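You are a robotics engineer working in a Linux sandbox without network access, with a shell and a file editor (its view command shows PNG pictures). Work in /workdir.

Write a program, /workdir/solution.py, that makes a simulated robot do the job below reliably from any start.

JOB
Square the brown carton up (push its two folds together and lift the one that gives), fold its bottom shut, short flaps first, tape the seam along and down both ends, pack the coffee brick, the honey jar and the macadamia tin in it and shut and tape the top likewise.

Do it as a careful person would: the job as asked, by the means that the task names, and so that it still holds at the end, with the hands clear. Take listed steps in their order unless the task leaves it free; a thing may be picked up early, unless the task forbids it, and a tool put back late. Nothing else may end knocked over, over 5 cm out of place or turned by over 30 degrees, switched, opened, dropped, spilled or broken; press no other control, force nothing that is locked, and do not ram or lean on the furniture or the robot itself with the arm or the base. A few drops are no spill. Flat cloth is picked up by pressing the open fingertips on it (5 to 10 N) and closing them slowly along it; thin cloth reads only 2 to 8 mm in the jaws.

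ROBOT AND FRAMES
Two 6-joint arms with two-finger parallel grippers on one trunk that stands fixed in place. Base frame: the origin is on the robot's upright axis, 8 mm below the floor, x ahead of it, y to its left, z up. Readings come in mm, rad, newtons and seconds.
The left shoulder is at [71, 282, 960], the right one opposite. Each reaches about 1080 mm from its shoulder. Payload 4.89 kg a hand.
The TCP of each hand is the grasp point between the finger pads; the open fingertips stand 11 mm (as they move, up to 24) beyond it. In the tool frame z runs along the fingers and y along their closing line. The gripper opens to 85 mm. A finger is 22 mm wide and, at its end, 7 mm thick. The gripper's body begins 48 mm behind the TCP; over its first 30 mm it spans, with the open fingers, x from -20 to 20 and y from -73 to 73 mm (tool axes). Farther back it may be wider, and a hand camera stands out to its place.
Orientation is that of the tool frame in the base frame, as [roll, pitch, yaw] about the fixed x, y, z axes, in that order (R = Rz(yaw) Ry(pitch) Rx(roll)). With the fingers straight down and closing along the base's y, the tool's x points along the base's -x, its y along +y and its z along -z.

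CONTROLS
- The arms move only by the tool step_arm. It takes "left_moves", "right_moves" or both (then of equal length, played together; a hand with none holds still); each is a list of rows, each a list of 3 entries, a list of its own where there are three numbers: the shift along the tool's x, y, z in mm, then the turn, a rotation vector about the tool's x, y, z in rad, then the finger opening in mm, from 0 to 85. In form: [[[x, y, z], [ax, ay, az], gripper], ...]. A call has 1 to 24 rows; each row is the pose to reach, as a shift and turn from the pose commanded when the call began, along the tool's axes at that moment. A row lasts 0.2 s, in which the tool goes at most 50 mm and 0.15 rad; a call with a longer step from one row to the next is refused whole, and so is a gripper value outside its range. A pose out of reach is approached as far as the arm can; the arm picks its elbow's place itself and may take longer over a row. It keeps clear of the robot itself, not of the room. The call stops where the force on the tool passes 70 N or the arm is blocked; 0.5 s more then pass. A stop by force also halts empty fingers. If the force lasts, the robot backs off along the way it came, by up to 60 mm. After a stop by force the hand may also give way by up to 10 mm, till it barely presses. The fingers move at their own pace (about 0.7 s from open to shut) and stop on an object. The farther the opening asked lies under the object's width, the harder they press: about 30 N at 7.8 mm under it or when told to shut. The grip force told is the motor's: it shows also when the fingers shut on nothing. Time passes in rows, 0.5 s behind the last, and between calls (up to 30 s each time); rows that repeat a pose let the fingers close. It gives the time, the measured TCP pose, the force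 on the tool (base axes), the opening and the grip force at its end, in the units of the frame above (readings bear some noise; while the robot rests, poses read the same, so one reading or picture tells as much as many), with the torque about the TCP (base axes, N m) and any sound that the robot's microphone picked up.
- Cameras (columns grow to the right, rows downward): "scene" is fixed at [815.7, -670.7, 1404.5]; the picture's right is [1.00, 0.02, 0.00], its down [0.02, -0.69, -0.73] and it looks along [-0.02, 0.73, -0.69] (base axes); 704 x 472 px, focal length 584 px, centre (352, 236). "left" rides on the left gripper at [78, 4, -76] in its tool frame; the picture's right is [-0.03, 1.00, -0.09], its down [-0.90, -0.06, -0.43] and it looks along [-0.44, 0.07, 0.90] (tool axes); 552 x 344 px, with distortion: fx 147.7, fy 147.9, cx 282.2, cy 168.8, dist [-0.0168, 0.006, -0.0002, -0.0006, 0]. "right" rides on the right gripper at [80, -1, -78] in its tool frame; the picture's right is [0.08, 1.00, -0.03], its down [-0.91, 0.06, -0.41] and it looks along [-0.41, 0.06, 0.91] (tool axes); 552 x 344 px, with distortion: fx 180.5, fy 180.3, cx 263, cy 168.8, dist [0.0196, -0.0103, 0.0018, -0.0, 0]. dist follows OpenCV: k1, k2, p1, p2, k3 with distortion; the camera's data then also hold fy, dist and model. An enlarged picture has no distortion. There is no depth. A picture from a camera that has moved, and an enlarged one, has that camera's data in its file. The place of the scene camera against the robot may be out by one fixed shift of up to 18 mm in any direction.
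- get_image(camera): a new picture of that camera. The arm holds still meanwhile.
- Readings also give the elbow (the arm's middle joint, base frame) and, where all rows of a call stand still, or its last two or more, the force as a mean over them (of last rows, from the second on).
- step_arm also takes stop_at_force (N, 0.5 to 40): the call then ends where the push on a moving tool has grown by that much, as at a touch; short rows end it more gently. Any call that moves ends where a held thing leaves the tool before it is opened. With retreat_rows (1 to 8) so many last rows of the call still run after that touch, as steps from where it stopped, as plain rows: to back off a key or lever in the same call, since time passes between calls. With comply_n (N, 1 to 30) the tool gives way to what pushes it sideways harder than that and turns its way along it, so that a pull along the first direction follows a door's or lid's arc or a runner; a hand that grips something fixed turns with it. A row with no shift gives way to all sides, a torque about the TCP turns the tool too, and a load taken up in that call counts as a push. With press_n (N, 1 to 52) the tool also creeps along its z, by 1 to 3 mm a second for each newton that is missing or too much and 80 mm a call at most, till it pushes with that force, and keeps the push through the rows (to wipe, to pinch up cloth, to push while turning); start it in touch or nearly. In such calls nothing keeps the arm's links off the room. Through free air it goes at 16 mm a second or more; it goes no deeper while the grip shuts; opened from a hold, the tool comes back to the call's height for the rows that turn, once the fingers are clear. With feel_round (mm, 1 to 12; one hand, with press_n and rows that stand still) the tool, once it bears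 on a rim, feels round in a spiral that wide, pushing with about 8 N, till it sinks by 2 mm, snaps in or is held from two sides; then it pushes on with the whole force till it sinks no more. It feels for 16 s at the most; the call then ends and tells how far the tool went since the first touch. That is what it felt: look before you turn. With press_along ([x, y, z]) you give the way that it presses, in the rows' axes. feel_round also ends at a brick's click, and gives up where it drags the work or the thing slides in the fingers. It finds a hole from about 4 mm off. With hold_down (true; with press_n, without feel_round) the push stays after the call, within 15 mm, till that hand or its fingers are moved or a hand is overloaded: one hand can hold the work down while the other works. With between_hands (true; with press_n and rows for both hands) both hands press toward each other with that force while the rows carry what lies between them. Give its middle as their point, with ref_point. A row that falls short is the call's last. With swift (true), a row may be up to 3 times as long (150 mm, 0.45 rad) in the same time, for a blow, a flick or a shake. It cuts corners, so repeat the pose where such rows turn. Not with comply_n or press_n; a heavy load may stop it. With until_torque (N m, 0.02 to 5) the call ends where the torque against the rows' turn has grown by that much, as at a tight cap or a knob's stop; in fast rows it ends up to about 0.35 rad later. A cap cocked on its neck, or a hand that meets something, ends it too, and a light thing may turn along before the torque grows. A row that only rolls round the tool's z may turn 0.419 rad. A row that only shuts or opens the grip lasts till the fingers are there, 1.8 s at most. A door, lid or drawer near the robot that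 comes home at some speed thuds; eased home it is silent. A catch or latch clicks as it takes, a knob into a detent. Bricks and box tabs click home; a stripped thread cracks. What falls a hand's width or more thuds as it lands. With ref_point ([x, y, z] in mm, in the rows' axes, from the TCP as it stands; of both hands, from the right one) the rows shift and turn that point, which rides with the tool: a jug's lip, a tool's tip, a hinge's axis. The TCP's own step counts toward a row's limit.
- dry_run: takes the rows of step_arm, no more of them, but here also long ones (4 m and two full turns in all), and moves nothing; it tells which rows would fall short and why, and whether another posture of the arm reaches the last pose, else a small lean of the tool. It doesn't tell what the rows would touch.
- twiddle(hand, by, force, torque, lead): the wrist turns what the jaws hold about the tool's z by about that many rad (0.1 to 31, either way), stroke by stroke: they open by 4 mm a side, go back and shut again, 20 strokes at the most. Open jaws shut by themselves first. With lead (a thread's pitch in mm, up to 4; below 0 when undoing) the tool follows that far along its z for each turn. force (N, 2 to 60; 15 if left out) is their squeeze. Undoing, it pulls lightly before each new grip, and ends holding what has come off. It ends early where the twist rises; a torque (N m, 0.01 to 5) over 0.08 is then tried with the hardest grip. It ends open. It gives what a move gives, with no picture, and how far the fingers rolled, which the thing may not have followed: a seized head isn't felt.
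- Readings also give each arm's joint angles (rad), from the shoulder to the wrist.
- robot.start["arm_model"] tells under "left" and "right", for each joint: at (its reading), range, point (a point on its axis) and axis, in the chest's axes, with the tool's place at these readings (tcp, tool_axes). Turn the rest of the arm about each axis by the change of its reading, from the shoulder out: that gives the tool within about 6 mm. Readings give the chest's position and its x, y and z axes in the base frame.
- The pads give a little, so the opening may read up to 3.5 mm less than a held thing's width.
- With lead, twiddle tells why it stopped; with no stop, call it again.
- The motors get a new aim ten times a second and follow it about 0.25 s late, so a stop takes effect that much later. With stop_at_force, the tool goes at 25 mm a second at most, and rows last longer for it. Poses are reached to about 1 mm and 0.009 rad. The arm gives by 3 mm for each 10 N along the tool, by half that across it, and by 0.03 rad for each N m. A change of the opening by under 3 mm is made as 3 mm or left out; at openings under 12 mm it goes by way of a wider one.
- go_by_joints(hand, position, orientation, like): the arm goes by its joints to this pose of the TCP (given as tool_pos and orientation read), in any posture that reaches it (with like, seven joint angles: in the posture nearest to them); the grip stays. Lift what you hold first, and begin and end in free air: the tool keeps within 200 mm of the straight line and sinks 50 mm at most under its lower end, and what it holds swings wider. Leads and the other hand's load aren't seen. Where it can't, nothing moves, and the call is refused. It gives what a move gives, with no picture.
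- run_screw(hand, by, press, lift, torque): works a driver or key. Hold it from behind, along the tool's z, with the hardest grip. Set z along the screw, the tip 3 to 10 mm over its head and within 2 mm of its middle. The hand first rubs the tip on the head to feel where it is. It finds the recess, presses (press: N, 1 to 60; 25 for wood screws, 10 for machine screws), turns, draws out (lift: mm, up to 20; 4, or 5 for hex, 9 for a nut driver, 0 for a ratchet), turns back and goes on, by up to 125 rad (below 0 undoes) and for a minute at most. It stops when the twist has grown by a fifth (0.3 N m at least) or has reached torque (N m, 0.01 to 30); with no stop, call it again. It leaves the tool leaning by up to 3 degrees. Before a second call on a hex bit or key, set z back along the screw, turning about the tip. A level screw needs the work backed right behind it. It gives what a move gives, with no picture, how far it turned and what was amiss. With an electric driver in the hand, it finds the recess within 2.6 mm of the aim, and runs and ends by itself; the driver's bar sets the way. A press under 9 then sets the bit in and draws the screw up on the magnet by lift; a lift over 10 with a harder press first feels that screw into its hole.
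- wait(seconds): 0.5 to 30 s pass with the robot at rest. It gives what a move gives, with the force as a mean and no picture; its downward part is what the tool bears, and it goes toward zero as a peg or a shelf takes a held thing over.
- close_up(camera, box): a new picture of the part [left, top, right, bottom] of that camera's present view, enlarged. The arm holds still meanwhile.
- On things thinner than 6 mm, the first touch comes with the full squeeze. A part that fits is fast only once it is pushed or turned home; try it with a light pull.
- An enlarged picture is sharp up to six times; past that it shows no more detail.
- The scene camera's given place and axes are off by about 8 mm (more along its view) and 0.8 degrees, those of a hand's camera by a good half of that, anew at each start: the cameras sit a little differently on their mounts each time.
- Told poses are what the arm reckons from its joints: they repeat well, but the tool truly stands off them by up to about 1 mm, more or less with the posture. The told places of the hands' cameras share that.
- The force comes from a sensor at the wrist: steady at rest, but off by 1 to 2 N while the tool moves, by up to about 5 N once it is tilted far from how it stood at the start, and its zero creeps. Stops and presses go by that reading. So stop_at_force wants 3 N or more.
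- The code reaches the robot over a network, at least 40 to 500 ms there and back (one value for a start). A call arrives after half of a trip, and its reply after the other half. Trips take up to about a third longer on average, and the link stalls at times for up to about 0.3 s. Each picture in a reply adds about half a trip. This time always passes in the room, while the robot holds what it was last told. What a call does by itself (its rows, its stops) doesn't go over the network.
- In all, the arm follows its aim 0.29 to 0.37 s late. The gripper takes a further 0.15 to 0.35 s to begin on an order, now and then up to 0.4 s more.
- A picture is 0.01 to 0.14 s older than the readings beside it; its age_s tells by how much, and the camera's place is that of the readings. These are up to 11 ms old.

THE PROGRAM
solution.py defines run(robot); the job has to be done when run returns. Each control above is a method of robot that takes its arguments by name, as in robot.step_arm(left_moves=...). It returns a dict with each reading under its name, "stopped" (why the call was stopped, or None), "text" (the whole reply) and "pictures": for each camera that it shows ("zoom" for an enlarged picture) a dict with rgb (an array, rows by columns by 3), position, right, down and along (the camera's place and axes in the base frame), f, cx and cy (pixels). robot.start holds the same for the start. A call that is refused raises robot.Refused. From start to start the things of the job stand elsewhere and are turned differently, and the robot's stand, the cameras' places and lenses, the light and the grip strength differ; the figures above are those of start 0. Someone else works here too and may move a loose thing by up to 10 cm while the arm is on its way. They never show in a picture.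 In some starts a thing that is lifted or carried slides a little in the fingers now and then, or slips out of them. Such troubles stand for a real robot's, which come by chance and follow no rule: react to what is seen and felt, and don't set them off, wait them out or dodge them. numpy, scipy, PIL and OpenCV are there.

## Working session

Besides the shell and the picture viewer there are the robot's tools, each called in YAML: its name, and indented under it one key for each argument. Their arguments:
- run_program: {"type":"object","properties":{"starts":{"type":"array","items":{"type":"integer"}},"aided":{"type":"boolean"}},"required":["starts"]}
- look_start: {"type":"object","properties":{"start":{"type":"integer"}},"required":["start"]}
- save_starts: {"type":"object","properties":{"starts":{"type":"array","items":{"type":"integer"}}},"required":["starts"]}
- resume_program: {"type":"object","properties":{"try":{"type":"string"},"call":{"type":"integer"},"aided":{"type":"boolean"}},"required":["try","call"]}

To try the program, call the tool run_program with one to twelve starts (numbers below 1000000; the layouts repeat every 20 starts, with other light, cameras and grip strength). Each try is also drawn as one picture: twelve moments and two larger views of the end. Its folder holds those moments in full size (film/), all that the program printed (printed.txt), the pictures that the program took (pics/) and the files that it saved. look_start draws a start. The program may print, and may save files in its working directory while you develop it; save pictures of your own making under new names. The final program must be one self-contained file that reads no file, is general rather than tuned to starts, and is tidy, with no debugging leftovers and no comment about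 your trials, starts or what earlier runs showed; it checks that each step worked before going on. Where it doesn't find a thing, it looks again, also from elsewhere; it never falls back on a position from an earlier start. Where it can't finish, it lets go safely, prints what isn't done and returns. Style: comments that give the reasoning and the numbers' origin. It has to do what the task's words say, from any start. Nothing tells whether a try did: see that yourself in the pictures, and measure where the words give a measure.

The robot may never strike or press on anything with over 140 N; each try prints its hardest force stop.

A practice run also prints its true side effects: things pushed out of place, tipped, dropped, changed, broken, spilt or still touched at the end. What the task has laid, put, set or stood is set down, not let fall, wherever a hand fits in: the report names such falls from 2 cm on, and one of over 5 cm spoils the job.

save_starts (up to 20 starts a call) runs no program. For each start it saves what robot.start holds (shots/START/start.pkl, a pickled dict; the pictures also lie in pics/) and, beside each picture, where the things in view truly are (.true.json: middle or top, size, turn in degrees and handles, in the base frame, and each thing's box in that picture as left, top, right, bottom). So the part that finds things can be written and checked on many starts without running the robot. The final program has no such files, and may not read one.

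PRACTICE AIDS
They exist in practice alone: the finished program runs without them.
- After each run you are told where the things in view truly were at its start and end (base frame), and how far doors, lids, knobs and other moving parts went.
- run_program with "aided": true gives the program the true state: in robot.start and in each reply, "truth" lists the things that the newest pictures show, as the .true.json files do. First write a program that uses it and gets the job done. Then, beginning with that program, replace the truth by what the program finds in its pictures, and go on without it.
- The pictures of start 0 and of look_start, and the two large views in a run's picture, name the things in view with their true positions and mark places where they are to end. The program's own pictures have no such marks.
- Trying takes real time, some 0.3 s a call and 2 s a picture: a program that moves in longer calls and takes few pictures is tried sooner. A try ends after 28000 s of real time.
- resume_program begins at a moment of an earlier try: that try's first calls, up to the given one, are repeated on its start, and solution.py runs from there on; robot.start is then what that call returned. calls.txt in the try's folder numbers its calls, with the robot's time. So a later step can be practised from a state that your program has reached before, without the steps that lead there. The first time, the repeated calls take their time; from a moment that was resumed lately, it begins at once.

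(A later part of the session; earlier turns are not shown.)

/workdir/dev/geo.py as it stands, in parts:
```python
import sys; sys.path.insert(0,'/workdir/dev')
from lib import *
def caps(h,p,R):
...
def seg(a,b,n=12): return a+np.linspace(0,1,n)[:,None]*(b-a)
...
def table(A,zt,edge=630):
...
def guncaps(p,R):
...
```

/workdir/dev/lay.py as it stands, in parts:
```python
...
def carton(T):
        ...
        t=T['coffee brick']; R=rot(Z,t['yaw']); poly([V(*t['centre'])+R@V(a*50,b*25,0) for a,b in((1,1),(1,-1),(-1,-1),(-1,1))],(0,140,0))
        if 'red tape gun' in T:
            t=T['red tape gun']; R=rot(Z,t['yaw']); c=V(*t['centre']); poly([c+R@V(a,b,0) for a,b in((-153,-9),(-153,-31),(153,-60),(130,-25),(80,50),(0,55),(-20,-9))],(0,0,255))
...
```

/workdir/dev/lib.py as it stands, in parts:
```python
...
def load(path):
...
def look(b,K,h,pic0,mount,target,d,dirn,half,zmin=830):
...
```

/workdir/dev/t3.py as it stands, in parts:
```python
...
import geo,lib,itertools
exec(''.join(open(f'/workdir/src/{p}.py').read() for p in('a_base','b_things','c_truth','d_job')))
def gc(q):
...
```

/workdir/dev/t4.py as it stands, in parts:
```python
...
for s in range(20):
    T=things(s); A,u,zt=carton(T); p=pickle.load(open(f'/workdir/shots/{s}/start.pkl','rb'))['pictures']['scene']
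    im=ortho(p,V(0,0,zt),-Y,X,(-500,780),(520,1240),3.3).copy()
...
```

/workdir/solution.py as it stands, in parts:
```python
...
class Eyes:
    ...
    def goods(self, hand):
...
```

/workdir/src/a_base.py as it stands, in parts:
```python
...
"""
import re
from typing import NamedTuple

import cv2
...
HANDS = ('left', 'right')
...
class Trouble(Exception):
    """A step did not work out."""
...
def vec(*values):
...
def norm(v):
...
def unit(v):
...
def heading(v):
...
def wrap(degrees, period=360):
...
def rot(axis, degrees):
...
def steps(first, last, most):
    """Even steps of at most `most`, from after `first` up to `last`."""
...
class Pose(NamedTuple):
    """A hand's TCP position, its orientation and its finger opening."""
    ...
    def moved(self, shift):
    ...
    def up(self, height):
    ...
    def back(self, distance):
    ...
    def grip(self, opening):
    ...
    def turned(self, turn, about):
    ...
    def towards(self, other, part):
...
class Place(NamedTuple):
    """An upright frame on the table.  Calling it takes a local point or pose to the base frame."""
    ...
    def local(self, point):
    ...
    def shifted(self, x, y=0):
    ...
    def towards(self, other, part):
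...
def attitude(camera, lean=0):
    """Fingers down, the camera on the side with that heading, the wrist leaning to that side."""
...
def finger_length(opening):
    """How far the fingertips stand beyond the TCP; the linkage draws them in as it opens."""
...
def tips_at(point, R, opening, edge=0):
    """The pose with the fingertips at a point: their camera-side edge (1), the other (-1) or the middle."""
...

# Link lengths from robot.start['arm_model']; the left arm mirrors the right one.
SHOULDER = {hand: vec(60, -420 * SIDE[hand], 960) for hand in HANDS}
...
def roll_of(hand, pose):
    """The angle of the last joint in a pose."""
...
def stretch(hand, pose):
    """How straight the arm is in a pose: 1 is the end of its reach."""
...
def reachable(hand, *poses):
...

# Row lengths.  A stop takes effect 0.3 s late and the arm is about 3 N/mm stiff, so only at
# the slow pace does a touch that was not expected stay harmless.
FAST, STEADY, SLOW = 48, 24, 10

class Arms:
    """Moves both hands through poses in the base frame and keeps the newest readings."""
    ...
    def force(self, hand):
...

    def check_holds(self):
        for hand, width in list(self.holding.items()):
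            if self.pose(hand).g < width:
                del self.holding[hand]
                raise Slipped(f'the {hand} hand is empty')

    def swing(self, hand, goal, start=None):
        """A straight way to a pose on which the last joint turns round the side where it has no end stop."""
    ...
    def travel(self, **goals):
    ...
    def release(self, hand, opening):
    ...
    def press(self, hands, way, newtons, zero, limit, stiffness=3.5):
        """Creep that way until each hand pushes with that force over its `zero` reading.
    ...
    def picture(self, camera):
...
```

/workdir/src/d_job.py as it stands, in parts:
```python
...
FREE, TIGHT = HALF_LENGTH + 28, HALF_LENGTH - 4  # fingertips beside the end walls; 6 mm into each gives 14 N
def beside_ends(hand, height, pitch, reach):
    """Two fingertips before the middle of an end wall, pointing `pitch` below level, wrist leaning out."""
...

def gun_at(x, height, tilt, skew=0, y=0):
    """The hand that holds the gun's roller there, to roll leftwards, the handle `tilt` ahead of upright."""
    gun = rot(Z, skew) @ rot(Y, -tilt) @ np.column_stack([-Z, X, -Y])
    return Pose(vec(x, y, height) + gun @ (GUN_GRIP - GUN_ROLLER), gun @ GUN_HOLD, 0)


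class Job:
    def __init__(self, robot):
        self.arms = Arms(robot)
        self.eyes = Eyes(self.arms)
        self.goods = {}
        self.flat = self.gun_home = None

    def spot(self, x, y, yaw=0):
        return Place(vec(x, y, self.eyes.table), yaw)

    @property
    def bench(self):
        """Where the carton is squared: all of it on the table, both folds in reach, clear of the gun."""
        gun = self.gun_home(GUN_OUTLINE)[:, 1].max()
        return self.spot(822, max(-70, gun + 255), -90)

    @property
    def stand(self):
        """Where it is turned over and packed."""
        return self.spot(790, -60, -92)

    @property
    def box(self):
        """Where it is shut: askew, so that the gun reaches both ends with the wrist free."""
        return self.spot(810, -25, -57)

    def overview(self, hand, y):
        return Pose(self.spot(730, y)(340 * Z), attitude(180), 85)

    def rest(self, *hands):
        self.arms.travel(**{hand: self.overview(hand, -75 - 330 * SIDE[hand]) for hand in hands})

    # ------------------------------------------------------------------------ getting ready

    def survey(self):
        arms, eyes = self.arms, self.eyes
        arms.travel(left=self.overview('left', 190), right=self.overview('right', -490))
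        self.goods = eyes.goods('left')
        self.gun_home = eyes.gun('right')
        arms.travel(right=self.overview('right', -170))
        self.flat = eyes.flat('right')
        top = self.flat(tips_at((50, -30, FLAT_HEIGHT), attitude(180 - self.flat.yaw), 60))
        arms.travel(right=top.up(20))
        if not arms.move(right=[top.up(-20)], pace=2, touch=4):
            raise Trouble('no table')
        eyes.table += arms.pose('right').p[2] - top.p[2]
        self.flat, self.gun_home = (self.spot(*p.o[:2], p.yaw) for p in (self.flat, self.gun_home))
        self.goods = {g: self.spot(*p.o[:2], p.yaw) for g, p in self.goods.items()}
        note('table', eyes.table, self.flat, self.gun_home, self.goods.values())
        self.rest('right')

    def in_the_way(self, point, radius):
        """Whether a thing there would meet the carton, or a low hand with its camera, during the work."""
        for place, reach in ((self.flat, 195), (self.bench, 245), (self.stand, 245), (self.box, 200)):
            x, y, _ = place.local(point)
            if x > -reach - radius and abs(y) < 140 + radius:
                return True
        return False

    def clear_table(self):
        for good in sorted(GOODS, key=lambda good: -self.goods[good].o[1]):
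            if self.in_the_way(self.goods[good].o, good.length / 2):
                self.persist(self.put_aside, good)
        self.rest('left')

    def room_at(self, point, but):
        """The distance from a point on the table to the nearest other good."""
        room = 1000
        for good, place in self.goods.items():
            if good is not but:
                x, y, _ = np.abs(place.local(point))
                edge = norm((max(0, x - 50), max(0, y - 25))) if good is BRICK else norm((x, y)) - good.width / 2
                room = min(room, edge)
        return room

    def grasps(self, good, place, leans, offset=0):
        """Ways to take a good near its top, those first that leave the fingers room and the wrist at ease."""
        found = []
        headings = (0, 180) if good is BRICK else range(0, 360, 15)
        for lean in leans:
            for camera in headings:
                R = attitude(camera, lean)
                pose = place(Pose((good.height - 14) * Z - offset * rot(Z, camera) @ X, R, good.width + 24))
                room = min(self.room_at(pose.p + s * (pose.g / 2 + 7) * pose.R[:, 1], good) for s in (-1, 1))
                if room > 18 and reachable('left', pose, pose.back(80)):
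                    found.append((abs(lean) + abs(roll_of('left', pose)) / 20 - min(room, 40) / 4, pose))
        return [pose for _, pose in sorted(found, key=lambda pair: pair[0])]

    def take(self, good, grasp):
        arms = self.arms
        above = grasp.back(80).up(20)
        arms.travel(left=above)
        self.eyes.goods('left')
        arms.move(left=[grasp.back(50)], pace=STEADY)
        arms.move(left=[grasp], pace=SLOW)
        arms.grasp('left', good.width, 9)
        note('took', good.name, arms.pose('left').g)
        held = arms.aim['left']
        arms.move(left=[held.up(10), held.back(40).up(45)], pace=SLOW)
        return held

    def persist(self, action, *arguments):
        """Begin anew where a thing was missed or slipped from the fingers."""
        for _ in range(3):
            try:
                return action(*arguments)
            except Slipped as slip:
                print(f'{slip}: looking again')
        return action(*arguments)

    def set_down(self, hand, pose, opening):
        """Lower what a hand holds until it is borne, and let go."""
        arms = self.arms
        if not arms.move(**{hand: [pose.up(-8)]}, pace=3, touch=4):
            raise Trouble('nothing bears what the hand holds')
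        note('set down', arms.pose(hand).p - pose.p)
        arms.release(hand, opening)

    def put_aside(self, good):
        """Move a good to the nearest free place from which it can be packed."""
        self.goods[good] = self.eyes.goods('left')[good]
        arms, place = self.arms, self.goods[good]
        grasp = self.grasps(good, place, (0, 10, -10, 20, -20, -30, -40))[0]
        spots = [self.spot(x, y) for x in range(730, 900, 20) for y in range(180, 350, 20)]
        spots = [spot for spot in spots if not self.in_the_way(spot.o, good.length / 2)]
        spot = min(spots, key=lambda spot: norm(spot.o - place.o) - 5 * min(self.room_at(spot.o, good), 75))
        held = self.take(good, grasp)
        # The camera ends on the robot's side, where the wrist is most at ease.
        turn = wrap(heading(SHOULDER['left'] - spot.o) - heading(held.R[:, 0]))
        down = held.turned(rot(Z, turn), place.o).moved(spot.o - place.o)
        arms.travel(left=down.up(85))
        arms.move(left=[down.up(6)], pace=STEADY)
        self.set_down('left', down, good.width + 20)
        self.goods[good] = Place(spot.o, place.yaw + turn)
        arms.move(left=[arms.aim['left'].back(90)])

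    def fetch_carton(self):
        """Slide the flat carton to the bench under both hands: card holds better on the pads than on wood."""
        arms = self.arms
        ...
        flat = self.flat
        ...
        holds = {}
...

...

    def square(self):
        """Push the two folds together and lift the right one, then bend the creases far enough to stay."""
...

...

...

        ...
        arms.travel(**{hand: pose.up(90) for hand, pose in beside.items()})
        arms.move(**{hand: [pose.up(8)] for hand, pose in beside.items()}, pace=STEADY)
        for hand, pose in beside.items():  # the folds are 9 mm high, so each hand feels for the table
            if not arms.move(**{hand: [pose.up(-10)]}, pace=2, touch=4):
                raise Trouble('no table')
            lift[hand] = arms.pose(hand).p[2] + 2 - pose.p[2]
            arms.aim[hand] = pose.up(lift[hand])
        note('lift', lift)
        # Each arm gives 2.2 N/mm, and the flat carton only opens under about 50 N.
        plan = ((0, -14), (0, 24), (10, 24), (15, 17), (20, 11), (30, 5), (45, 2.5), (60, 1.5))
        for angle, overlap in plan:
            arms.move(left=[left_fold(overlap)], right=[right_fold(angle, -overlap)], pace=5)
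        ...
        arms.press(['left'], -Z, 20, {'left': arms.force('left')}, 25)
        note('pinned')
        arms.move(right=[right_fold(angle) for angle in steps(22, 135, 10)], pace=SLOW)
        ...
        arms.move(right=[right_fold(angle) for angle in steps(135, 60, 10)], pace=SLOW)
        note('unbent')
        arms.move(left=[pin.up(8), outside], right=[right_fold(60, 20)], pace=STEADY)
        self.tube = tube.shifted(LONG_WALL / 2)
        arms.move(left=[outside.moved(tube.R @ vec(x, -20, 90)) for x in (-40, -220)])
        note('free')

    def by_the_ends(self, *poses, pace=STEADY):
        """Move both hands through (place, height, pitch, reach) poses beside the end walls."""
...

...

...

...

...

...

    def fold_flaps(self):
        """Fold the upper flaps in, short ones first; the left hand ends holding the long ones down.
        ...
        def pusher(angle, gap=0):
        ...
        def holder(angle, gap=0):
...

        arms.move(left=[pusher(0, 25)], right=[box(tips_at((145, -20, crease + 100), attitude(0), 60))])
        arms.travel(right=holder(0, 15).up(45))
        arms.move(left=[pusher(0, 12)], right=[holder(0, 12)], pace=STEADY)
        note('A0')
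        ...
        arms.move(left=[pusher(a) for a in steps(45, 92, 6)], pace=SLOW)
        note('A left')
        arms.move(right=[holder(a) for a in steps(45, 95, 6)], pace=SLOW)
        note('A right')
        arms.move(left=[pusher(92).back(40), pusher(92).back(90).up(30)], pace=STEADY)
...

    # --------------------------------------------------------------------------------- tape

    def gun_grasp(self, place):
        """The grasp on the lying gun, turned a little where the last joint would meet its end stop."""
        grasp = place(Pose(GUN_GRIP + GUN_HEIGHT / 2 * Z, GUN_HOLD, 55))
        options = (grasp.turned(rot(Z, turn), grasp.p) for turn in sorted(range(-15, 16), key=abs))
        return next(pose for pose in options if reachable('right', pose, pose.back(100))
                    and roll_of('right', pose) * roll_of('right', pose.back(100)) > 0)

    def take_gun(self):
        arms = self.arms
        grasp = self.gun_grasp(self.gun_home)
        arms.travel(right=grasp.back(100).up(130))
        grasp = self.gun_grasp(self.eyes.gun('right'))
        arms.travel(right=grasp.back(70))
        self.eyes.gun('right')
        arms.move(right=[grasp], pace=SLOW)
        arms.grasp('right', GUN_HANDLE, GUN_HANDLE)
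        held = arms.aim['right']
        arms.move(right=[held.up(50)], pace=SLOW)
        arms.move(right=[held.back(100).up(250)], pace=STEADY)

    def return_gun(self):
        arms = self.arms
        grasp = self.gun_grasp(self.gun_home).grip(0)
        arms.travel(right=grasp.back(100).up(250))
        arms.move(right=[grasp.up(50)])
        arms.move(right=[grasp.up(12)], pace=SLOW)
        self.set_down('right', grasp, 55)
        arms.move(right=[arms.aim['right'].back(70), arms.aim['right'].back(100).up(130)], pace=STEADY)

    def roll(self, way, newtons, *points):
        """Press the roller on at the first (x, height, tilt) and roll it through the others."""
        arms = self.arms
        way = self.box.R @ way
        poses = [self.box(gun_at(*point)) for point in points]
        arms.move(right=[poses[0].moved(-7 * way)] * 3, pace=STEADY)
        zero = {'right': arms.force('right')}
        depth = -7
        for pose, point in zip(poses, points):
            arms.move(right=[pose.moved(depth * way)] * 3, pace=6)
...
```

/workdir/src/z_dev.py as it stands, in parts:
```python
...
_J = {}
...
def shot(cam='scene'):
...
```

View /workdir/view/a.png

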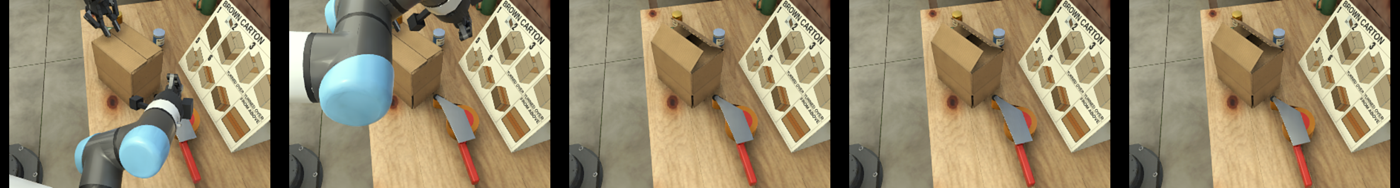

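```bash
cd /workdir && mkdir -p old && cp -r src old/src_050 && cat > src/b_things.py <<'E'


# -------------------------------------------------------------------------------- the things

# The carton as measured with the hands.  Flat, it runs from its left fold over the hinge between
# the lower walls to its right fold.  Erected, sizes go to the middle of the 4 mm board.
FLAT_LENGTH, FLAT_WIDTH, FLAT_HEIGHT = 360, 252, 12
LONG_WALL, SHORT_WALL, BOARD = 210, 150, 4
HALF_LENGTH, HALF_WIDTH, WALL_HEIGHT, FLAP = 107, 77, 102, 75


class Stance(NamedTuple):
    """A way that the erected carton stands."""
    middle: float  # height of the middle of its walls
    top: float  # height of the rectangle that shows from above
    near: float  # that rectangle's sides
    far: float


TUBE = Stance(77, 157, -126, 126)
OPEN_ON_FLAPS = Stance(127, 251, -77, 77)
SHUT_ON_FLAPS = Stance(127, 180, -78, 78)
ON_SIDE = Stance(77, 157, -126, 52)
OPEN_ON_BOTTOM = Stance(53, 177, -77, 77)
SHUT_ON_BOTTOM = Stance(53, 106, -78, 78)


class Thing(NamedTuple):
    """A block or an upright cylinder on the table."""
    name: str
    length: float
    width: float
    height: float
    round: bool = False
    place: Place = None

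    def fallen(self):
        return self._replace(length=self.height, height=self.width, round=False)

    def distance(self, points):
        """How far points lie outside its footprint."""
        xy = np.abs(self.place.local(np.atleast_2d(points))[:, :2])
        if self.round:
            return np.hypot(*xy.T) - self.width / 2
        return np.hypot(*np.maximum(xy - (self.length / 2, self.width / 2), 0).T)


BRICK = Thing('coffee brick', 100, 50, 50)
JAR = Thing('honey jar', 51, 51, 66, True)
TIN = Thing('macadamia tin', 55, 55, 58, True)
GOODS = {good.name: good for good in (BRICK, JAR, TIN)}
SLOTS = {BRICK.name: 0, JAR.name: 64, TIN.name: -64}  # along the carton, with even gaps

# The tape gun lies on its plate.  Its frame: x from the handle to the roller, y to the side where
# the tape comes off, z up; the origin is under the middle of its outline.
GUN_HEIGHT, GUN_HANDLE = 58, 22
GUN_OUTLINE = np.array([(-153, -31, 0), (-153, -9, 0), (-2, 45, 0), (36, 62, 0), (74, 45, 0), (154, -40, 0), (150, -63, 0)])
GUN_GRIP, GUN_TAIL = vec(-54, -20, 29), vec(-128, -20, 29)
GUN_ROLLER, ROLLER_RADIUS = vec(141.5, -50.5, 29), 12.5
# Taken at 45 degrees, the handle's tail rests against the palm, so the heavy head cannot droop.
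GUN_HOLD = attitude(0, -45)
E
cat > src/c_truth.py <<'E'


class Eyes:
    def __init__(self, arms):
        self.arms = arms
        self.table = 739

    def calibrate(self, hand):
        self.arms.picture(hand)

    def _t(self, hand, name):
        self.arms.picture(hand)
        if not any(t['name'] == name for t in self.arms.readings['truth']):
            print('NOT IN TRUTH', name)
        return _J['T'].get(name)

    def flat(self, hand):
        t = self._t(hand, 'brown carton')
        return t and Place(vec(*t['centre'][:2], self.table), t['yaw']).shifted(75)

    def good(self, hand, name):
        t = self._t(hand, name)
        good = GOODS[name]
        return t and (good.fallen() if good.round and 45 < t['tilt'] < 135 else good)._replace(place=Place(vec(*t['centre'][:2], self.table), t['yaw']))

    def gun(self, hand):
        t = self._t(hand, 'red tape gun')
        return t and (Place(vec(*t['centre'][:2], self.table), t['yaw']).shifted(0, 40 * (t['tilt'] > 90)), t['tilt'] < 90)

    def box(self, hand, stance, near):
        t = self._t(hand, 'brown carton')
        T = _J['T']
        o = (vec(*t['centre']) + T['back wall']['centre']) / 2
        return Place(vec(*o[:2], self.table), near.yaw + wrap(t['yaw'] - near.yaw, 180)) if abs(o[2] - self.table - stance.middle) < 10 else None

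    def roller(self):
        self.arms.picture('right')
        return (GUN_ROLLER - GUN_GRIP) @ GUN_HOLD

    def taped(self, hand, stance, place):
        return True
E
python3 - <<'E'
s=open('/workdir/src/a_base.py').read()
s=s.replace('''# Link lengths from''','''def hand_points(pose):
    """Corners of the fingertips, the finger linkage, the camera and the block opposite to it."""
    half = pose.g / 2
    parts = [(x, half + 7, finger_length(pose.g)) for x in (-11, 11)] + [(x, half + 18, -20) for x in (-14, 14)]
    parts += [(x, half + 31, -48) for x in (-20, 20)] + [(x, 20, z) for x in (64, 98) for z in (-60, -94)] + [(-57, 20, -105)]
    return pose.p + np.array([(x, side * y, z) for x, y, z in parts for side in (-1, 1)]) @ pose.R.T


# Link lengths from''')
s=s.replace("FAST, STEADY, SLOW = 48, 24, 10","FAST, STEADY, SLOW = 48, 24, 8")
s=s.replace('''    def check_holds(self):''','''    def ease(self, **ways):
        """Go through waypoints near things, and stop at a touch that was not meant."""
        if self.move(pace=5, touch=15, **ways):
            raise Trouble('a hand met something on its way')

    def feel(self, hand, goal):
        """Go towards a pose until something bears the hand; it stays there, and its pose is told."""
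        if not self.move(pace=3, touch=4, **{hand: [goal]}):
            raise Trouble(f'the {hand} hand found nothing to rest on')
        self.aim[hand] = goal.up(self.pose(hand).p[2] - goal.p[2])
        return self.aim[hand]

    def check_holds(self):''')
open('/workdir/src/a_base.py','w').write(s)

old=open('/workdir/src/d_job.py').read()
head=old[:old.index("def gun_at(")]
flaps=old[old.index("    def fold_flaps"):old.index("    # --------------------------------------------------------------------------------- tape")]
square=old[old.index("    def square("):old.index("    def by_the_ends")]
square=square.replace('''            if not arms.move(**{hand: [pose.up(-10)]}, pace=2, touch=4):
                raise Trouble('no table')
            lift[hand] = arms.pose(hand).p[2] + 2 - pose.p[2]
''','''            lift[hand] = arms.feel(hand, pose.up(-10)).p[2] + 2 - pose.p[2]
''').replace("[pose.up(8)] for hand, pose in beside","[pose.up(16)] for hand, pose in beside")
square=square.replace("        note('lift', lift)\n","        note('lift', lift)\n        if max(lift.values()) > 6:\n            raise Trouble('a hand came down on the carton')\n")
square=square.replace("        self.tube = tube.shifted(LONG_WALL / 2)\n","").replace("        note('free')\n","        note('free')\n        self.find_carton(tube.shifted(LONG_WALL / 2), TUBE)\n")
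for n in ("'90'","'back'","'pinned'","'unbent'"): square=square.replace(f"        note({n})\n","")
for n in ("'A0'","'A left'","'A right'","'C0'","'C88'","'D0'","'D90'"): flaps=flaps.replace(f"        note({n})\n","")
flaps=flaps.replace('''        arms.move(left=[pusher(0, 25)], right=[box(tips_at((145, -20, crease + 100), attitude(0), 60))])
        arms.travel(right=holder(0, 15).up(45))
''','''        arms.travel(left=pusher(0, 25), right=holder(0, 15).up(45))
''')
new=head+'''class Job:
    def __init__(self, robot):
        self.arms = Arms(robot)
        self.eyes = Eyes(self.arms)
        self.goods = {}  # those on the table, as last seen
        self.flat = None  # where the carton lies while it is flat
        self.carton = self.stance = None  # where and how it stands after that
        self.gun_home = None
        self.roller = None  # where the held gun's roller is, in the tool frame

    def spot(self, x, y, yaw=0):
        return Place(vec(x, y, self.eyes.table), yaw)

    @property
    def bench(self):
        """Where the carton is squared: all of it on the table, both folds in reach, clear of the gun."""
        gun = self.gun_home(GUN_OUTLINE)[:, 1].max()
        return self.spot(822, max(-70, gun + 255), -90)

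    @property
    def stand(self):
        """Where it is turned over and packed."""
        return self.spot(790, max(-55, self.bench.o[1] - 20), -92)

    @property
    def box(self):
        """Where it is shut: askew, so that the gun reaches both ends and the arms pass each other."""
        return self.spot(810, -25, -57)

    @property
    def crease(self):
        """The height of the upper flaps' hinges."""
        return self.stance.middle + WALL_HEIGHT / 2

    # ---------------------------------------------------------------- looking and recovering

    def overview(self, y, x=750):
        return self.spot(x, y)(Pose(340 * Z, attitude(180, 7), 85))

    def rest(self, *hands):
        self.arms.travel(**{hand: self.overview({'left': 270, 'right': -450}[hand]) for hand in hands})

    def search(self, what, hand, look, *arguments):
        """Look from where the hand is, then from other places above its side of the table."""
        found = look(hand, *arguments)
        for y, x in {'left': ((120, 790), (330, 690), (-40, 700)), 'right': ((-200, 780), (-600, 800), (-380, 660), (-40, 720))}[hand]:
            if not found:
                self.arms.travel(**{hand: self.overview(y, x)})
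                found = look(hand, *arguments)
        if not found:
            raise Trouble(f'the {what} is nowhere to be seen')
        return found

    def find_good(self, name):
        self.goods[name] = self.search(name, 'left', self.eyes.good, name)
        return self.goods[name]

    def find_carton(self, near, *stances):
        """Look down on the erected carton; note where it is, and in which of the stances."""
        arms = self.arms
        top = max(stance.top for stance in stances)
        here = arms.aim['right']
        arms.move(right=[here.back(25).up(max(0, self.eyes.table + top + 20 - here.p[2]))])
        for x, y, height, lean in ((60, -30, 190, 8), (130, -60, 220, 12), (10, -70, 220, 5)):
            camera = near.yaw + wrap(-100 - near.yaw) / 2
            arms.travel(right=Pose(near((x, y, min(top + height, 440))), attitude(camera, lean), 85))
            for stance in stances:
                found = self.eyes.box('right', stance, near)
                if found:
                    self.carton, self.stance = found, stance
                    note('carton', found, near)
                    return
        raise Trouble('the carton does not stand as it should')

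    def withdraw(self):
        """Take the hands out of the work, the left one first, as its arm may lie over the right one."""
        arms = self.arms
        for hand in HANDS:
            here = arms.aim[hand]
            if hand not in arms.holding:
                here = here.grip(min(85, here.g + 10))
            arms.move(pace=SLOW, **{hand: [here, here.back(15).up(20)]})
            high = here.back(40).up(max(20, self.eyes.table + 290 - here.p[2]))
            while stretch(hand, high) > 0.98:
                high = high.moved(10 * unit(SHOULDER[hand] - high.p))
            arms.move(pace=STEADY, **{hand: [high]})
            if hand == 'left':
                arms.travel(left=self.overview(380, 800).up(50).grip(high.g))
            elif hand in arms.holding:
                self.return_gun()
        self.rest('right')
        if 'left' in arms.holding:
            self.park()
        self.rest('left')

    def persist(self, step, *arguments):
        """Do a step; where it goes wrong, draw back and begin it anew with a fresh look."""
        for _ in range(3):
            try:
                return step(*arguments)
            except Trouble as trouble:
                print(f'{step.__name__}: {trouble}; trying again')
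                note('trouble', [f'{f.name}:{f.lineno}' for f in traceback.extract_tb(trouble.__traceback__)][1:]); shot()
                try:
                    self.withdraw()
                except Slipped:
                    self.withdraw()
        return step(*arguments)

    # ------------------------------------------------------------------------ getting ready

    def survey(self):
        """Find the table's height by touching the flat carton, then the places of all things."""
        arms, eyes = self.arms, self.eyes
        arms.travel(left=self.overview(190), right=self.overview(-190))
        for hand in HANDS:
            eyes.calibrate(hand)
        flat = self.search('carton', 'right', eyes.flat)
        top = tips_at(flat((50, -30, FLAT_HEIGHT)), attitude(180), 60)
        arms.travel(right=top.up(22))
        eyes.table += arms.feel('right', top.up(-22)).p[2] - top.p[2]
        arms.travel(right=self.overview(flat.o[1]))
        self.flat = self.search('carton', 'right', eyes.flat)
        self.rest('right')
        self.gun_home, _ = self.search('tape gun', 'right', eyes.gun)
        for name in GOODS:
            self.find_good(name)
        note('table', eyes.table - _J['T']['honey jar']['foot_top_z'][0], self.flat, self.gun_home, [g.place for g in self.goods.values()])

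    def in_the_way(self, good):
        """Whether a good would meet the carton, or a low hand with its camera, during the work."""
        zones = [(self.stand, 245), (self.box, 200)] + ([] if self.carton else [(self.flat, 195), (self.bench, 245)])
        for place, reach in zones:
            x, y, _ = place.local(good.place.o)
            if x > -reach - good.length / 2 and abs(y) < 140 + good.length / 2:
                return True
        return False

    def clear_table(self):
        for name in sorted(self.goods, key=lambda name: -self.goods[name].place.o[1]):
            if self.in_the_way(self.find_good(name)):
                self.persist(self.put_aside, name)

    def fetch_carton(self):
        """Slide the flat carton to the bench under both hands: card holds better on the pads than on wood."""
        arms = self.arms
        goal = self.bench.shifted(15)
        for _ in range(4):
            arms.travel(left=self.overview(270), right=self.overview(self.flat.o[1] - 20, 790).up(-50))
            flat = self.flat = self.search('carton', 'right', self.eyes.flat)
            note('flat', flat, goal)
            if norm(flat.o - goal.o) < 12 and abs(flat.yaw - goal.yaw) < 4:
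                return
            way = [flat.towards(goal, part) for part in steps(0, 1, 0.1)]
            holds = {}
            for hand, x in (('left', -130), ('right', 110)):
                camera = heading(SHOULDER[hand] - flat.o) - way[4].yaw
                options = [tips_at((x, -15, FLAT_HEIGHT), attitude(camera, lean), 40, np.sign(lean)) for lean in (0, 10, 20, 30)]
                holds[hand] = next((hold for hold in options if reachable(hand, flat(hold).up(90), goal(hold).up(40))), options[-1])
            arms.travel(**{hand: flat(hold).back(50).up(40) for hand, hold in holds.items()})
            arms.move(**{hand: [flat(hold).up(6)] for hand, hold in holds.items()}, pace=SLOW)
            arms.press(HANDS, -Z, 12, {hand: arms.force(hand) for hand in HANDS}, 20)
            sink = {hand: arms.aim[hand].p[2] - flat(holds[hand]).p[2] for hand in HANDS}
            arms.move(**{hand: [place(holds[hand]).up(sink[hand]) for place in way] for hand in HANDS}, pace=SLOW)
            arms.move(**{hand: [arms.aim[hand].grip(50).up(60)] for hand in HANDS})
            self.flat = goal
        raise Trouble('the carton does not slide to the bench')

    # -------------------------------------------------------------------------------- goods

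    def obstacles(self, but):
        things = [good for name, good in self.goods.items() if name != but]
        if self.carton:
            things.append(Thing('carton', 2 * HALF_LENGTH + 10, 2 * HALF_WIDTH + 10, self.stance.top, place=self.carton))
        return things

    def room(self, pose, but):
        """The least gap between a hand and what stands around it."""
        points = np.vstack([hand_points(pose.back(distance)) for distance in (0, 30, 60)])
        heights = points[:, 2] - self.eyes.table
        gaps = [thing.distance(points[heights < thing.height + 10]).min(initial=99) for thing in self.obstacles(but)]
        return min(gaps, default=99) if heights.min() > 6 else 0

    def best_grasp(self, good, style=None):
        """The left hand's best grasp on a good; a `style` fixes its lean and its offset from the middle.

        A block far away can only be reached askew; the closing fingers turn it into line.
        """
        leans, offset = ([style[0]], style[1]) if style else ((0, 10, 20, 30, -10, -20, -30, -40, -50), 0)
        sways = [0] if style else (0, -10, 10)
        best, least = None, np.inf
        for lean, sway, camera in product(leans, sways, range(0, 360, 15)):
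            askew = 0 if good.round else abs(wrap(camera, 180))
            R = attitude(camera, lean) @ rot(X, sway)
            point = max(35, good.round * (good.height - 14)) * Z - offset * rot(Z, camera) @ X
            pose = good.place(Pose(point, R, 85 if askew else good.width + 24))
            cost = abs(lean) + 2 * askew + 3 * abs(sway) + abs(roll_of('left', pose)) / 20
            if askew <= (0 if style else 30) and cost < least and reachable('left', pose, pose.back(80).up(20)):
                room = self.room(pose, good.name)
                cost += 5 * max(0, 15 - room)
                if room > (8 if style else 2) and cost < least:
                    best, least = pose, cost
        return best

    def take(self, name, style=None):
        """Pick a good up, after a close look has shown it where the hand is heading."""
        arms = self.arms
        good = self.goods[name]
        for _ in range(4):
            grasp = self.best_grasp(good, style)
            if not grasp:
                raise Trouble(f'the {name} cannot be grasped where it is')
            self.fly(grasp.back(80).up(20))
            seen = self.eyes.good('left', name)
            if not seen:
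                raise Trouble(f'the {name} is not where it was')
            shift, turn = seen.place.o - good.place.o, 0 if seen.round else wrap(seen.place.yaw - good.place.yaw, 180)
            settled = seen.round == good.round and norm(shift) < 12 and abs(turn) < 10
            grasp = grasp.turned(rot(Z, turn), good.place.o).moved(shift)
            good = self.goods[name] = seen
            if settled:
                break
        else:
            raise Trouble(f'the {name} does not keep still')
        arms.move(left=[grasp.back(55)], pace=STEADY)
        arms.ease(left=[grasp])
        arms.grasp('left', good.width, 9)
        self.load = good, arms.aim['left']
        note('took', name, arms.pose('left').g, grasp.R[:, 2] * 57)
        arms.move(left=[arms.aim['left'].up(10), arms.aim['left'].back(60).up(40)], pace=STEADY)

    def fly(self, goal):
        """Bring the left hand to a pose, by a way high enough to clear the carton if it passes near."""
        arms = self.arms
        here = arms.aim['left']
        way = arms.swing('left', goal)
        if self.carton and min(norm((pose.p - self.carton.o)[:2]) for pose in [here] + way) < 260:
            level = self.eyes.table + self.stance.top + 70
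            way = [pose.up(max(0, level - pose.p[2])) for pose in [here.grip(goal.g)] + way] + [goal]
        arms.move(left=[within_reach('left', pose) for pose in way[:-1]] + [goal])

    def park(self):
        """Set the good in the left hand on the nearest free place from which it can be packed."""
        arms = self.arms
        good, held = self.load
        options = []
        for x, y, camera in product(range(730, 920, 20), range(195, 340, 20), (180, 150, 210, 90, 270)):
            turn = wrap(camera - heading(held.R[:, 0]))
            there = good._replace(place=self.spot(x, y, camera))
            pose = held.turned(rot(Z, turn), good.place.o).moved(there.place.o - good.place.o)
            if not self.in_the_way(there) and reachable('left', pose, pose.up(85)):
                gap = min([thing.distance(there.place.o)[0] - good.length / 2 for thing in self.obstacles(good.name)] + [40])
                room = min(self.room(pose.grip(good.width + 24), good.name), gap, 20)
                options.append((norm(there.place.o - good.place.o) + abs(camera - 180) - 5 * gap - 30 * room, there, pose))
        _, there, pose = min(options, key=lambda option: option[0])
        self.fly(pose.up(85))
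        arms.move(left=[pose.up(20)], pace=SLOW)
        arms.feel('left', pose.up(-10))
        arms.release('left', good.width + 20)
        arms.move(left=[arms.aim['left'].back(50), arms.aim['left'].back(90).up(30)])
        self.goods[good.name] = there
        note('parked', there.place, _J['T'][good.name]['centre'])

    def put_aside(self, name):
        self.find_good(name)
        self.take(name)
        self.park()
        self.fly(self.overview(190))

    # ----------------------------------------------------------------------------- squaring

'''+square+'''    # ------------------------------------------------------------- moving the erected carton

    def by_the_ends(self, *poses, pace=STEADY):
        """Move both hands through (place, height, pitch, reach) poses beside the end walls."""
        self.arms.move(pace=pace, **{hand: [place(beside_ends(hand, *rest)) for place, *rest in poses]
                                     for hand in HANDS})

    def squeeze(self, place):
        return (self.arms.force('right') - self.arms.force('left')) @ place.R[:, 0] / 2

    def clasp(self, height, pitch):
        """Take the carton between the hands.  Two fingertips on each end wall square it and centre it."""
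        arms, place = self.arms, self.carton
        arms.travel(**{hand: within_reach(hand, place(beside_ends(hand, self.stance.top + 50, 70, FREE + 20))) for hand in HANDS})
        self.by_the_ends((place, height + 30, pitch, FREE + 15), (place, height, pitch, FREE))
        zero = self.squeeze(place)
        self.by_the_ends((place, height, pitch, TIGHT), pace=5)
        note('clasped', self.squeeze(place) - zero)
        if self.squeeze(place) - zero < 5:
            raise Trouble('the carton is not between the hands')

    def let_go(self, place, height, pitch):
        self.by_the_ends((place, height, pitch, TIGHT + 10), (place, height, pitch, FREE), pace=SLOW)
        self.by_the_ends((place, height + 40, 80, FREE + 20))

    def quarter_turn(self, before, after):
        """Turn the carton's near side up and set it on the stand."""
        arms, goal = self.arms, self.stand
        low = 24  # any flatter, and the forearms come down on the table's edge
        high = 162  # its corners swing on a radius of 149 mm
        for _ in range(3):
            self.find_carton(self.carton, self.stance, *({before, after} - {self.stance}))
            if self.stance == after:
                return
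            self.clasp(before.middle, low)
            way = [(self.carton.towards(goal, part), high, low + 90 * part, TIGHT) for part in np.linspace(0, 1, 15)]
            self.carton, self.stance = goal, after
            self.by_the_ends(*way)
            zero = sum(arms.force(hand)[2] for hand in HANDS)
            for height in after.middle + np.arange(9, -12, -2.5):
                self.by_the_ends((goal, height, low + 90, TIGHT), pace=SLOW)
                if sum(arms.force(hand)[2] for hand in HANDS) - zero > 4:
                    break
            note('down', height)
            self.let_go(goal, height + 1, low + 90)
        raise Trouble('the carton does not turn')

    def slide_to(self, goal):
        """Slide the standing carton until it is seen at that place."""
        height = self.stance.middle + 15
        for tolerance in (3, 4, 5, 6):
            if norm(self.carton.o - goal.o) < tolerance and abs(self.carton.yaw - goal.yaw) < 2.5:
                return
            self.clasp(height, 85)
            self.by_the_ends(*[(self.carton.towards(goal, part), height + 1, 85, TIGHT) for part in steps(0, 1, 0.15)], pace=SLOW)
            self.let_go(goal, height, 85)
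            self.find_carton(goal, self.stance)
        raise Trouble('the carton does not stay where it is put')

    def stand_up(self):
        self.persist(self.quarter_turn, TUBE, OPEN_ON_FLAPS)

    def turn_over(self):
        self.persist(self.quarter_turn, SHUT_ON_FLAPS, ON_SIDE)
        self.persist(self.quarter_turn, ON_SIDE, OPEN_ON_BOTTOM)

    # ------------------------------------------------------------------------------ packing

    def pack(self):
        self.arms.move(left=[self.carton(beside_ends('left', 250, 80, FREE + 40))])
        for name in GOODS:
            self.persist(self.pack_good, name)

    def pack_good(self, name):
        """Set a good in its slot: the brick across the middle, the jar and the tin at the ends.

        With its camera the hand is 155 mm deep.  It fits across the carton only when it leans towards
        the camera and holds the brick near one end.
        """
        arms = self.arms
        arms.travel(left=self.overview(190), right=self.stand(Pose(vec(250, -20, 400), attitude(0, 22), 85)))
        lean, offset = style = (19, 33) if name == BRICK.name else (15, 0)
        if not self.best_grasp(self.find_good(name), style):
            self.put_aside(name)
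        self.take(name, style)
        held = self.load[1]

        def hand(x, y, lift, camera, lean=lean):
            return Pose(vec(x, y, held.p[2] - self.eyes.table + 2 * BOARD + lift), attitude(camera, lean), held.g)

        slot = SLOTS[name]
        if slot:
            way = [hand(x, 0, lift, 180 * (slot > 0)) for x, lift in ((min(slot, 40), 195), (min(slot, 40), 110), (slot, 70), (slot, 25))]
        else:
            way = [hand(0, 44, 195, -90, 8), hand(0, 46, 130, -90, 8), hand(0, 50, 65, -90, 8), hand(0, 51, 25, -90)]
        self.fly(self.carton(way[0]))
        seen = self.eyes.box('right', self.stance, self.carton)
        if not seen or norm(seen.o - self.carton.o) > 6:
            raise Trouble('the carton has moved')
        way = [self.carton(pose) for pose in way]
        arms.picture('left')
        arms.ease(left=way[1:])
        note('in')
        down = arms.feel('left', way[-1].up(-38))
        arms.move(left=[down.up(1)], pace=SLOW)
        arms.release('left', held.g + 19)
        arms.move(left=[pose.grip(held.g + 19) for pose in way[::-1]], pace=STEADY)
        self.eyes.good('left', name)
        note('packed', down.p[2] - way[-1].p[2] + 25, self.carton.local(vec(*_J['T'][name]['centre'])))
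        del self.goods[name]
        self.rest('left')
        self.find_carton(self.carton, self.stance)

    # -------------------------------------------------------------------------------- flaps

    def shut(self):
        self.slide_to(self.box)
        self.fold_flaps()

'''+flaps+'''    # --------------------------------------------------------------------------------- tape

    def gun_grasp(self, place):
        """The grasp on the lying gun, turned a little where the last joint would meet its end stop."""
        grasp = place(Pose(GUN_GRIP, GUN_HOLD, 55))
        for turn in sorted(range(-15, 16), key=abs):
            pose = grasp.turned(rot(Z, turn), grasp.p)
            if reachable('right', pose, pose.back(100)) and roll_of('right', pose) * roll_of('right', pose.back(100)) > 0:
                return pose
        raise Trouble('the tape gun is out of reach')

    def take_gun(self):
        arms = self.arms
        self.rest('right')
        place, upright = self.search('tape gun', 'right', self.eyes.gun)
        for _ in range(4):
            arms.travel(right=self.gun_grasp(place).back(100).up(130))
            arms.travel(right=self.gun_grasp(place).back(80))
            seen, before = self.eyes.gun('right'), place
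            if not seen:
                raise Trouble('the tape gun is not where it was')
            place = seen[0]
            if norm(place.o - before.o) < 15:
                break
        grasp = self.gun_grasp(place)
        arms.travel(right=grasp.back(70))
        arms.ease(right=[grasp])
        arms.grasp('right', GUN_HANDLE, GUN_HANDLE)
        self.gun_home = place
        held = arms.aim['right']
        arms.move(right=[held.up(50), held.back(100).up(170)], pace=STEADY)
        self.roller = self.eyes.roller()

    def return_gun(self):
        arms = self.arms
        grasp = self.gun_grasp(self.gun_home).grip(0)
        arms.travel(right=grasp.back(100).up(170))
        arms.move(right=[grasp.up(50)])
        arms.move(right=[grasp.up(15)], pace=SLOW)
        arms.feel('right', grasp.up(-10))
        arms.release('right', 55)
        arms.move(right=[arms.aim['right'].back(70), arms.aim['right'].back(100).up(130)], pace=STEADY)
        self.eyes.gun('right')
        note('gun back', self.gun_home, _J['T']['red tape gun']['centre'], _J['T']['red tape gun']['yaw'])
        self.rest('right')

    def gun_at(self, x, height, tilt, skew=0):
        """The right hand with the roller there on the seam, to roll leftwards, the handle `tilt` ahead of upright."""
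        R = rot(Z, skew) @ rot(Y, -tilt) @ np.column_stack([-Z, X, -Y]) @ GUN_HOLD
        return self.box(Pose(vec(x, 0, height) - R @ self.roller, R, 0))

    def roll(self, way, newtons, *points):
        """Press the roller on at the first (x, height, tilt) and roll it through the others."""
        arms = self.arms
        way = self.box.R @ way
        arms.move(right=[self.gun_at(*points[0]).moved(-9 * way)], pace=STEADY)
        self.roller = self.eyes.roller()
        poses = [self.gun_at(*point) for point in points]
        arms.move(right=[poses[0].moved(-7 * way)] * 3, pace=SLOW)
        zero = {'right': arms.force('right')}
        depth = -2
        log = []
        for pose in poses:
            arms.move(right=[pose.moved(depth * way)] * 3, pace=6)
            arms.press(['right'], way, newtons, zero, 25, stiffness=2)
            depth = (arms.aim['right'].p - pose.p) @ way
            log.append(f"{depth:.0f}/{arms.heard.count('rip')}")
        note('roll', log, np.round(arms.readings['right_torque'] @ self.box.R * 10))

    def lay_tape(self):
        arms, box, crease, gun_at = self.arms, self.box, self.crease, self.gun_at
        top, end = crease + BOARD / 2 + ROLLER_RADIUS, HALF_LENGTH + BOARD / 2 + ROLLER_RADIUS
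        self.take_gun()
        arms.heard.clear()
        arms.travel(right=gun_at(200, 150, -35))
        arms.move(right=[gun_at(end + 25, crease - 50, -48)])
        self.roll(-X, 5.6, *[(end, crease - down, -48) for down in (50, 35, 20, 6)])
        arms.move(right=[gun_at(end + 8, crease, -45), gun_at(end, top + 10, -15)], pace=STEADY)
        self.roll(-Z, 8, *[(x, top, 0) for x in (103, 70, 35, 0)])
        hold = arms.aim['left'].grip(arms.aim['left'].g + 10)
        arms.move(left=[hold.up(30), hold.up(60).back(60), box(Pose(vec(-330, 230, crease + 220), attitude(-135, 12), 60))])
        self.roll(-Z, 7, (0, top, 0), (-35, top, 5), (-70, top, 12), (-95, top, 20))
        arms.move(right=[gun_at(-104, top + 8, 25), gun_at(-end, top + 6, 50, 10), gun_at(-end - 14, crease, 68, 14)], pace=STEADY)
        hold = box(tips_at((-25, -25, crease + BOARD / 2), attitude(-115, 12), 60, 1))
        arms.move(left=[hold.up(200).moved(box.R @ vec(-60, 60, 0)), hold.up(150), hold.up(40)])
        arms.move(left=[hold.up(-10)], pace=SLOW)
        self.roll(X, 6.5, *[(-end + 3, crease - down, 68, 14) for down in (6, 20, 34, 46)])
        arms.move(right=[gun_at(-end - 3, crease - 46, 68, 14)], pace=SLOW)
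        arms.move(left=[hold.grip(70).up(130)], pace=STEADY)

    def cut_tape(self):
        arms, box, crease, gun_at = self.arms, self.box, self.crease, self.gun_at
        top, end = crease + BOARD / 2 + ROLLER_RADIUS, HALF_LENGTH + BOARD / 2 + ROLLER_RADIUS
        hold = box(tips_at((-70, 55, crease + BOARD / 2), attitude(130, 55), 30, 1))
        arms.travel(left=hold.up(70).back(30))
        arms.move(left=[hold.up(8)], pace=STEADY)
        arms.press(['left'], -Z, 18, {'left': arms.force('left')}, 25)
        arms.heard.clear()
        arms.move(right=[gun_at(-end - 4, crease - 48, tilt, 14) for tilt in steps(68, 32, 6)], pace=STEADY)
        for gap in range(1, -15, -3):
            if 'snap' not in arms.heard:
                arms.move(right=[gun_at(-end - gap, crease - 48, 32, 14)] * 2, pace=SLOW)
                note('cut', gap)
        arms.move(right=[gun_at(-end - 20, crease - 45, 32, 14)], pace=SLOW)
        hold = hold.grip(40)
        arms.move(left=[hold.up(30), hold.up(60).back(70), box(Pose(vec(-330, 230, crease + 220), attitude(170, 20), 60))], pace=STEADY)
        arms.move(right=[gun_at(-end - 20, top + 40, 20), gun_at(140, top + 40, -20), gun_at(200, 150, -35)])
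        self.return_gun()
        arms.picture('left')
        self.rest('left')
        self.find_carton(box, SHUT_ON_FLAPS if self.stance.middle > 100 else SHUT_ON_BOTTOM)

    STEPS = ('survey', 'clear_table', 'fetch_carton', 'square', 'stand_up', 'shut', 'lay_tape', 'cut_tape', 'turn_over', 'pack', 'shut2', 'lay_tape2', 'cut_tape2')
'''
new=new.replace('''            high = here.back(40).up(max(20, self.eyes.table + 290 - here.p[2]))
            while stretch(hand, high) > 0.98:
                high = high.moved(10 * unit(SHOULDER[hand] - high.p))
''','''            high = within_reach(hand, here.back(40).up(max(20, self.eyes.table + 290 - here.p[2])))
''')
open('/workdir/src/d_job.py','w').write(new)
s=open('/workdir/src/a_base.py').read()
s=s.replace("import re\n","import re\nfrom itertools import product\n")
s=s.replace('''# Row lengths.''','''def within_reach(hand, pose):
    """A pose in free air, drawn level towards the shoulder as far as it has to be."""
    while stretch(hand, pose) > 0.98:
        pose = pose.moved(5 * unit((SHOULDER[hand] - pose.p) * (1, 1, 0)))
    return pose


# Row lengths.''')
open('/workdir/src/a_base.py','w').write(s)
E
cat > dev/fake.py <<'E'
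"offline check of reach and clearance for all rows: fake.py layouts..."
import sys; sys.path.insert(0,'/workdir/dev')
import geo,lib,lay,traceback,os,pickle
exec(''.join(open(f'/workdir/src/{p}.py').read() for p in('a_base','b_things','c_truth')))
src=re.sub(r'(?m)^( +)note\(.*$',r'\1pass',open('/workdir/src/d_job.py').read())
exec(compile(src,'d_job','exec'))
GUN={0:(895,-400,-35),2:(860,-355,-25),11:(920,-537,17),12:(840,-560,50),15:(990,-490,54),18:(1080,-560,10)}
if os.path.exists('/workdir/state/guns.pkl'): GUN.update(pickle.load(open('/workdir/state/guns.pkl','rb')))
note=shot=lambda *a:None
FULL=len(sys.argv)<=3
def move(self,left=(),right=(),pace=FAST,touch=None):
    rows=self.rows({'left':list(left),'right':list(right)},pace); self.t+=0.2*len(rows)+0.8
    if touch==4: rows=rows[:len(rows)*(1 if stage=='survey' else 2)//(2 if stage=='survey' else 3)]
    f=[x for x in traceback.extract_stack() if x.filename=='d_job']; w=f'{f[-1].name}:{f[-1].lineno}'+(f'<{f[-2].lineno}' if len(f)>1 and f[-2].name!='persist' else '')
    for r in rows[::-1][::2 if pace>20 else 6]:
        C={}
        for h in HANDS:
            rec('stretch',-stretch(h,r[h]),w+h[0]); rec('roll',-abs(roll_of(h,r[h])),w+h[0])
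            if not FULL and stage[:3] in('lay','cut','shu') and 'gun' not in w: continue
            C[h]=geo.caps(h,r[h].p,r[h].R); cam=r[h].p+r[h].R@vec(84,0,-92)
            rec('table',geo.table(C[h][:6]+[('cam',cam,cam,20)],ZT,580)[0],w+h[0]); rec('owncam',geo.gap([('c',cam,cam,20)],C[h][2:4])[0],w+h[0])
            if not any(x.name in('take','park') for x in f) and h not in self.holding:
                P=np.vstack([hand_points(r[h])]+[geo.seg(a,b,4)+d*rr for n,a,b,rr in C[h][2:7] for d in(-Z,X,Y)])
                for g in list(job.goods.values())+[Thing('gun',108,108,58,True,gunp.shifted(36,7)),Thing('h',130,22,50,False,gunp.shifted(-88,-20))]*('gun' not in w):
                    rec('things',g.distance(P[P[:,2]<ZT+g.height+5]).min(initial=99),w+h[0]+g.name[:3])
        if len(C)<2: continue
        if 'right' in self.holding:
            G=geo.guncaps(r['right'].p,r['right'].R); C['right']+=G
            if pace>30: rec('guntable',geo.table(G,ZT)[0],w)
        g=geo.gap(*C.values()); rec('gap',g[0],w+' '+g[1])
    self.aim=dict(rows[-1])
    return touch==4
def rec(k,v,w): REC.setdefault(k,{}); REC[k][w]=min(REC[k].get(w,(1e9,)),(v,s))
def set_grip(s,h,g): s.aim[h]=s.aim[h].grip(g); return 3.6
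Arms.move=move; Arms.press=lambda *a,**k:None; Arms.call=lambda *a,**k:None; Arms.picture=lambda s,c:None; Arms.set_grip=set_grip; Arms.t=0
_pose=Arms.pose; Arms.pose=lambda s,h:s.aim[h] if hasattr(s,'aim') else _pose(s,h)
Job.squeeze=lambda j,p:-norm(j.arms.aim['left'].p-j.arms.aim['right'].p)
Job.persist=lambda j,f,*a:f(*a)
Job.expect=lambda *a:None
class R: pass
REC={}
for s in map(int,sys.argv[1:]):
    T=lay.things(s); A,u,ZT=lay.carton(T); R.start=pickle.load(open(f'/workdir/shots/{s}/start.pkl','rb')); _J={'T':T}
    job=Job(R); E=job.eyes; E.table=ZT; t=T.get('red tape gun') or lay.things(s+20).get('red tape gun'); gunp=job.spot(*(GUN.get(s) or (t and (*t['centre'][:2],t['yaw'])) or (900,-560,0)))
    E.flat=lambda h:job.flat or Place(A+180*u,heading(u)); E.box=lambda h,st,near:near
    E.gun=lambda h:(gunp,True); E.good=lambda h,n,*a:job.goods.get(n) or GOODS[n]._replace(place=job.spot(*T[n]['centre'][:2],T[n]['yaw']))
    for stage in Job.STEPS:
        try: getattr(job,stage.rstrip("2"))()
        except Exception as e: print(s,stage,repr(e),[x.lineno for x in traceback.extract_tb(e.__traceback__)]); 
    print(s,'t',int(job.arms.t),end='; ')
print()
for k,d in REC.items(): print(k,' | '.join(f'{abs(v) if k in("stretch","roll") else v:.3g} {w} L{l}' for w,(v,l) in sorted(d.items(),key=lambda x:x[1])[:7 if k=='stretch' else 5]))
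E
time python3 dev/fake.py $(seq 0 19)
```

```text
0 t 741; 1 t 742; 2 t 748; 3 pack Trouble('the coffee brick cannot be grasped where it is') [48, 411, 38, 423, 284, 230]
3 t 638; 4 t 742; 5 t 762; 6 t 770; 7 t 771; 8 t 760; 9 t 778; 10 t 766; 11 t 765; 12 t 759; 13 t 769; 14 t 766; 15 t 717; 16 t 765; 17 t 764; 18 t 745; 19 t 768; 
stretch 1.04 find_carton:86<396r L0 | 1.04 park:278<285l L16 | 1.03 fold_flaps:492<457r L0 | 1.01 find_carton:83<371r L0 | 1.01 find_carton:83<396r L0 | 1 find_carton:86<371r L0 | 0.995 find_carton:86<634r L0
roll 172 take_gun:550<596r L5 | 172 take_gun:554<596r L5 | 172 return_gun:561<631r L5 | 172 return_gun:562<631r L5 | 172 return_gun:563<631r L5
table 17.7 by_the_ends:344<356l L1 | 17.8 by_the_ends:344<354l L1 | 18.6 by_the_ends:344<356r L2 | 19 by_the_ends:344<354r L2 | 30.3 square:329l L0
owncam 41.8 by_the_ends:344<356l L0 | 41.8 by_the_ends:344<377l L0 | 44.9 by_the_ends:344<354l L0 | 76.3 fly:258<231l L9 | 87.7 clasp:353<374l L1
things 5.95 square:321lhon L8 | 6.56 by_the_ends:344<362lhon L10 | 10.5 square:324rgun L2 | 10.5 square:328rgun L2 | 10.5 square:329rgun L2
gap 99.5 square:331 grip-grip L0 | 106 square:334 grip-grip L0 | 120 survey:140 grip-grip L2 | 138 survey:140 grip-w3 L2 | 141 fetch_carton:178 w2-w2 L18
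guntable 47 return_gun:561<631 L0 | 75.7 return_gun:560<631 L16
real	0m48.510s
user	0m48.064s
sys	0m0.153s
```

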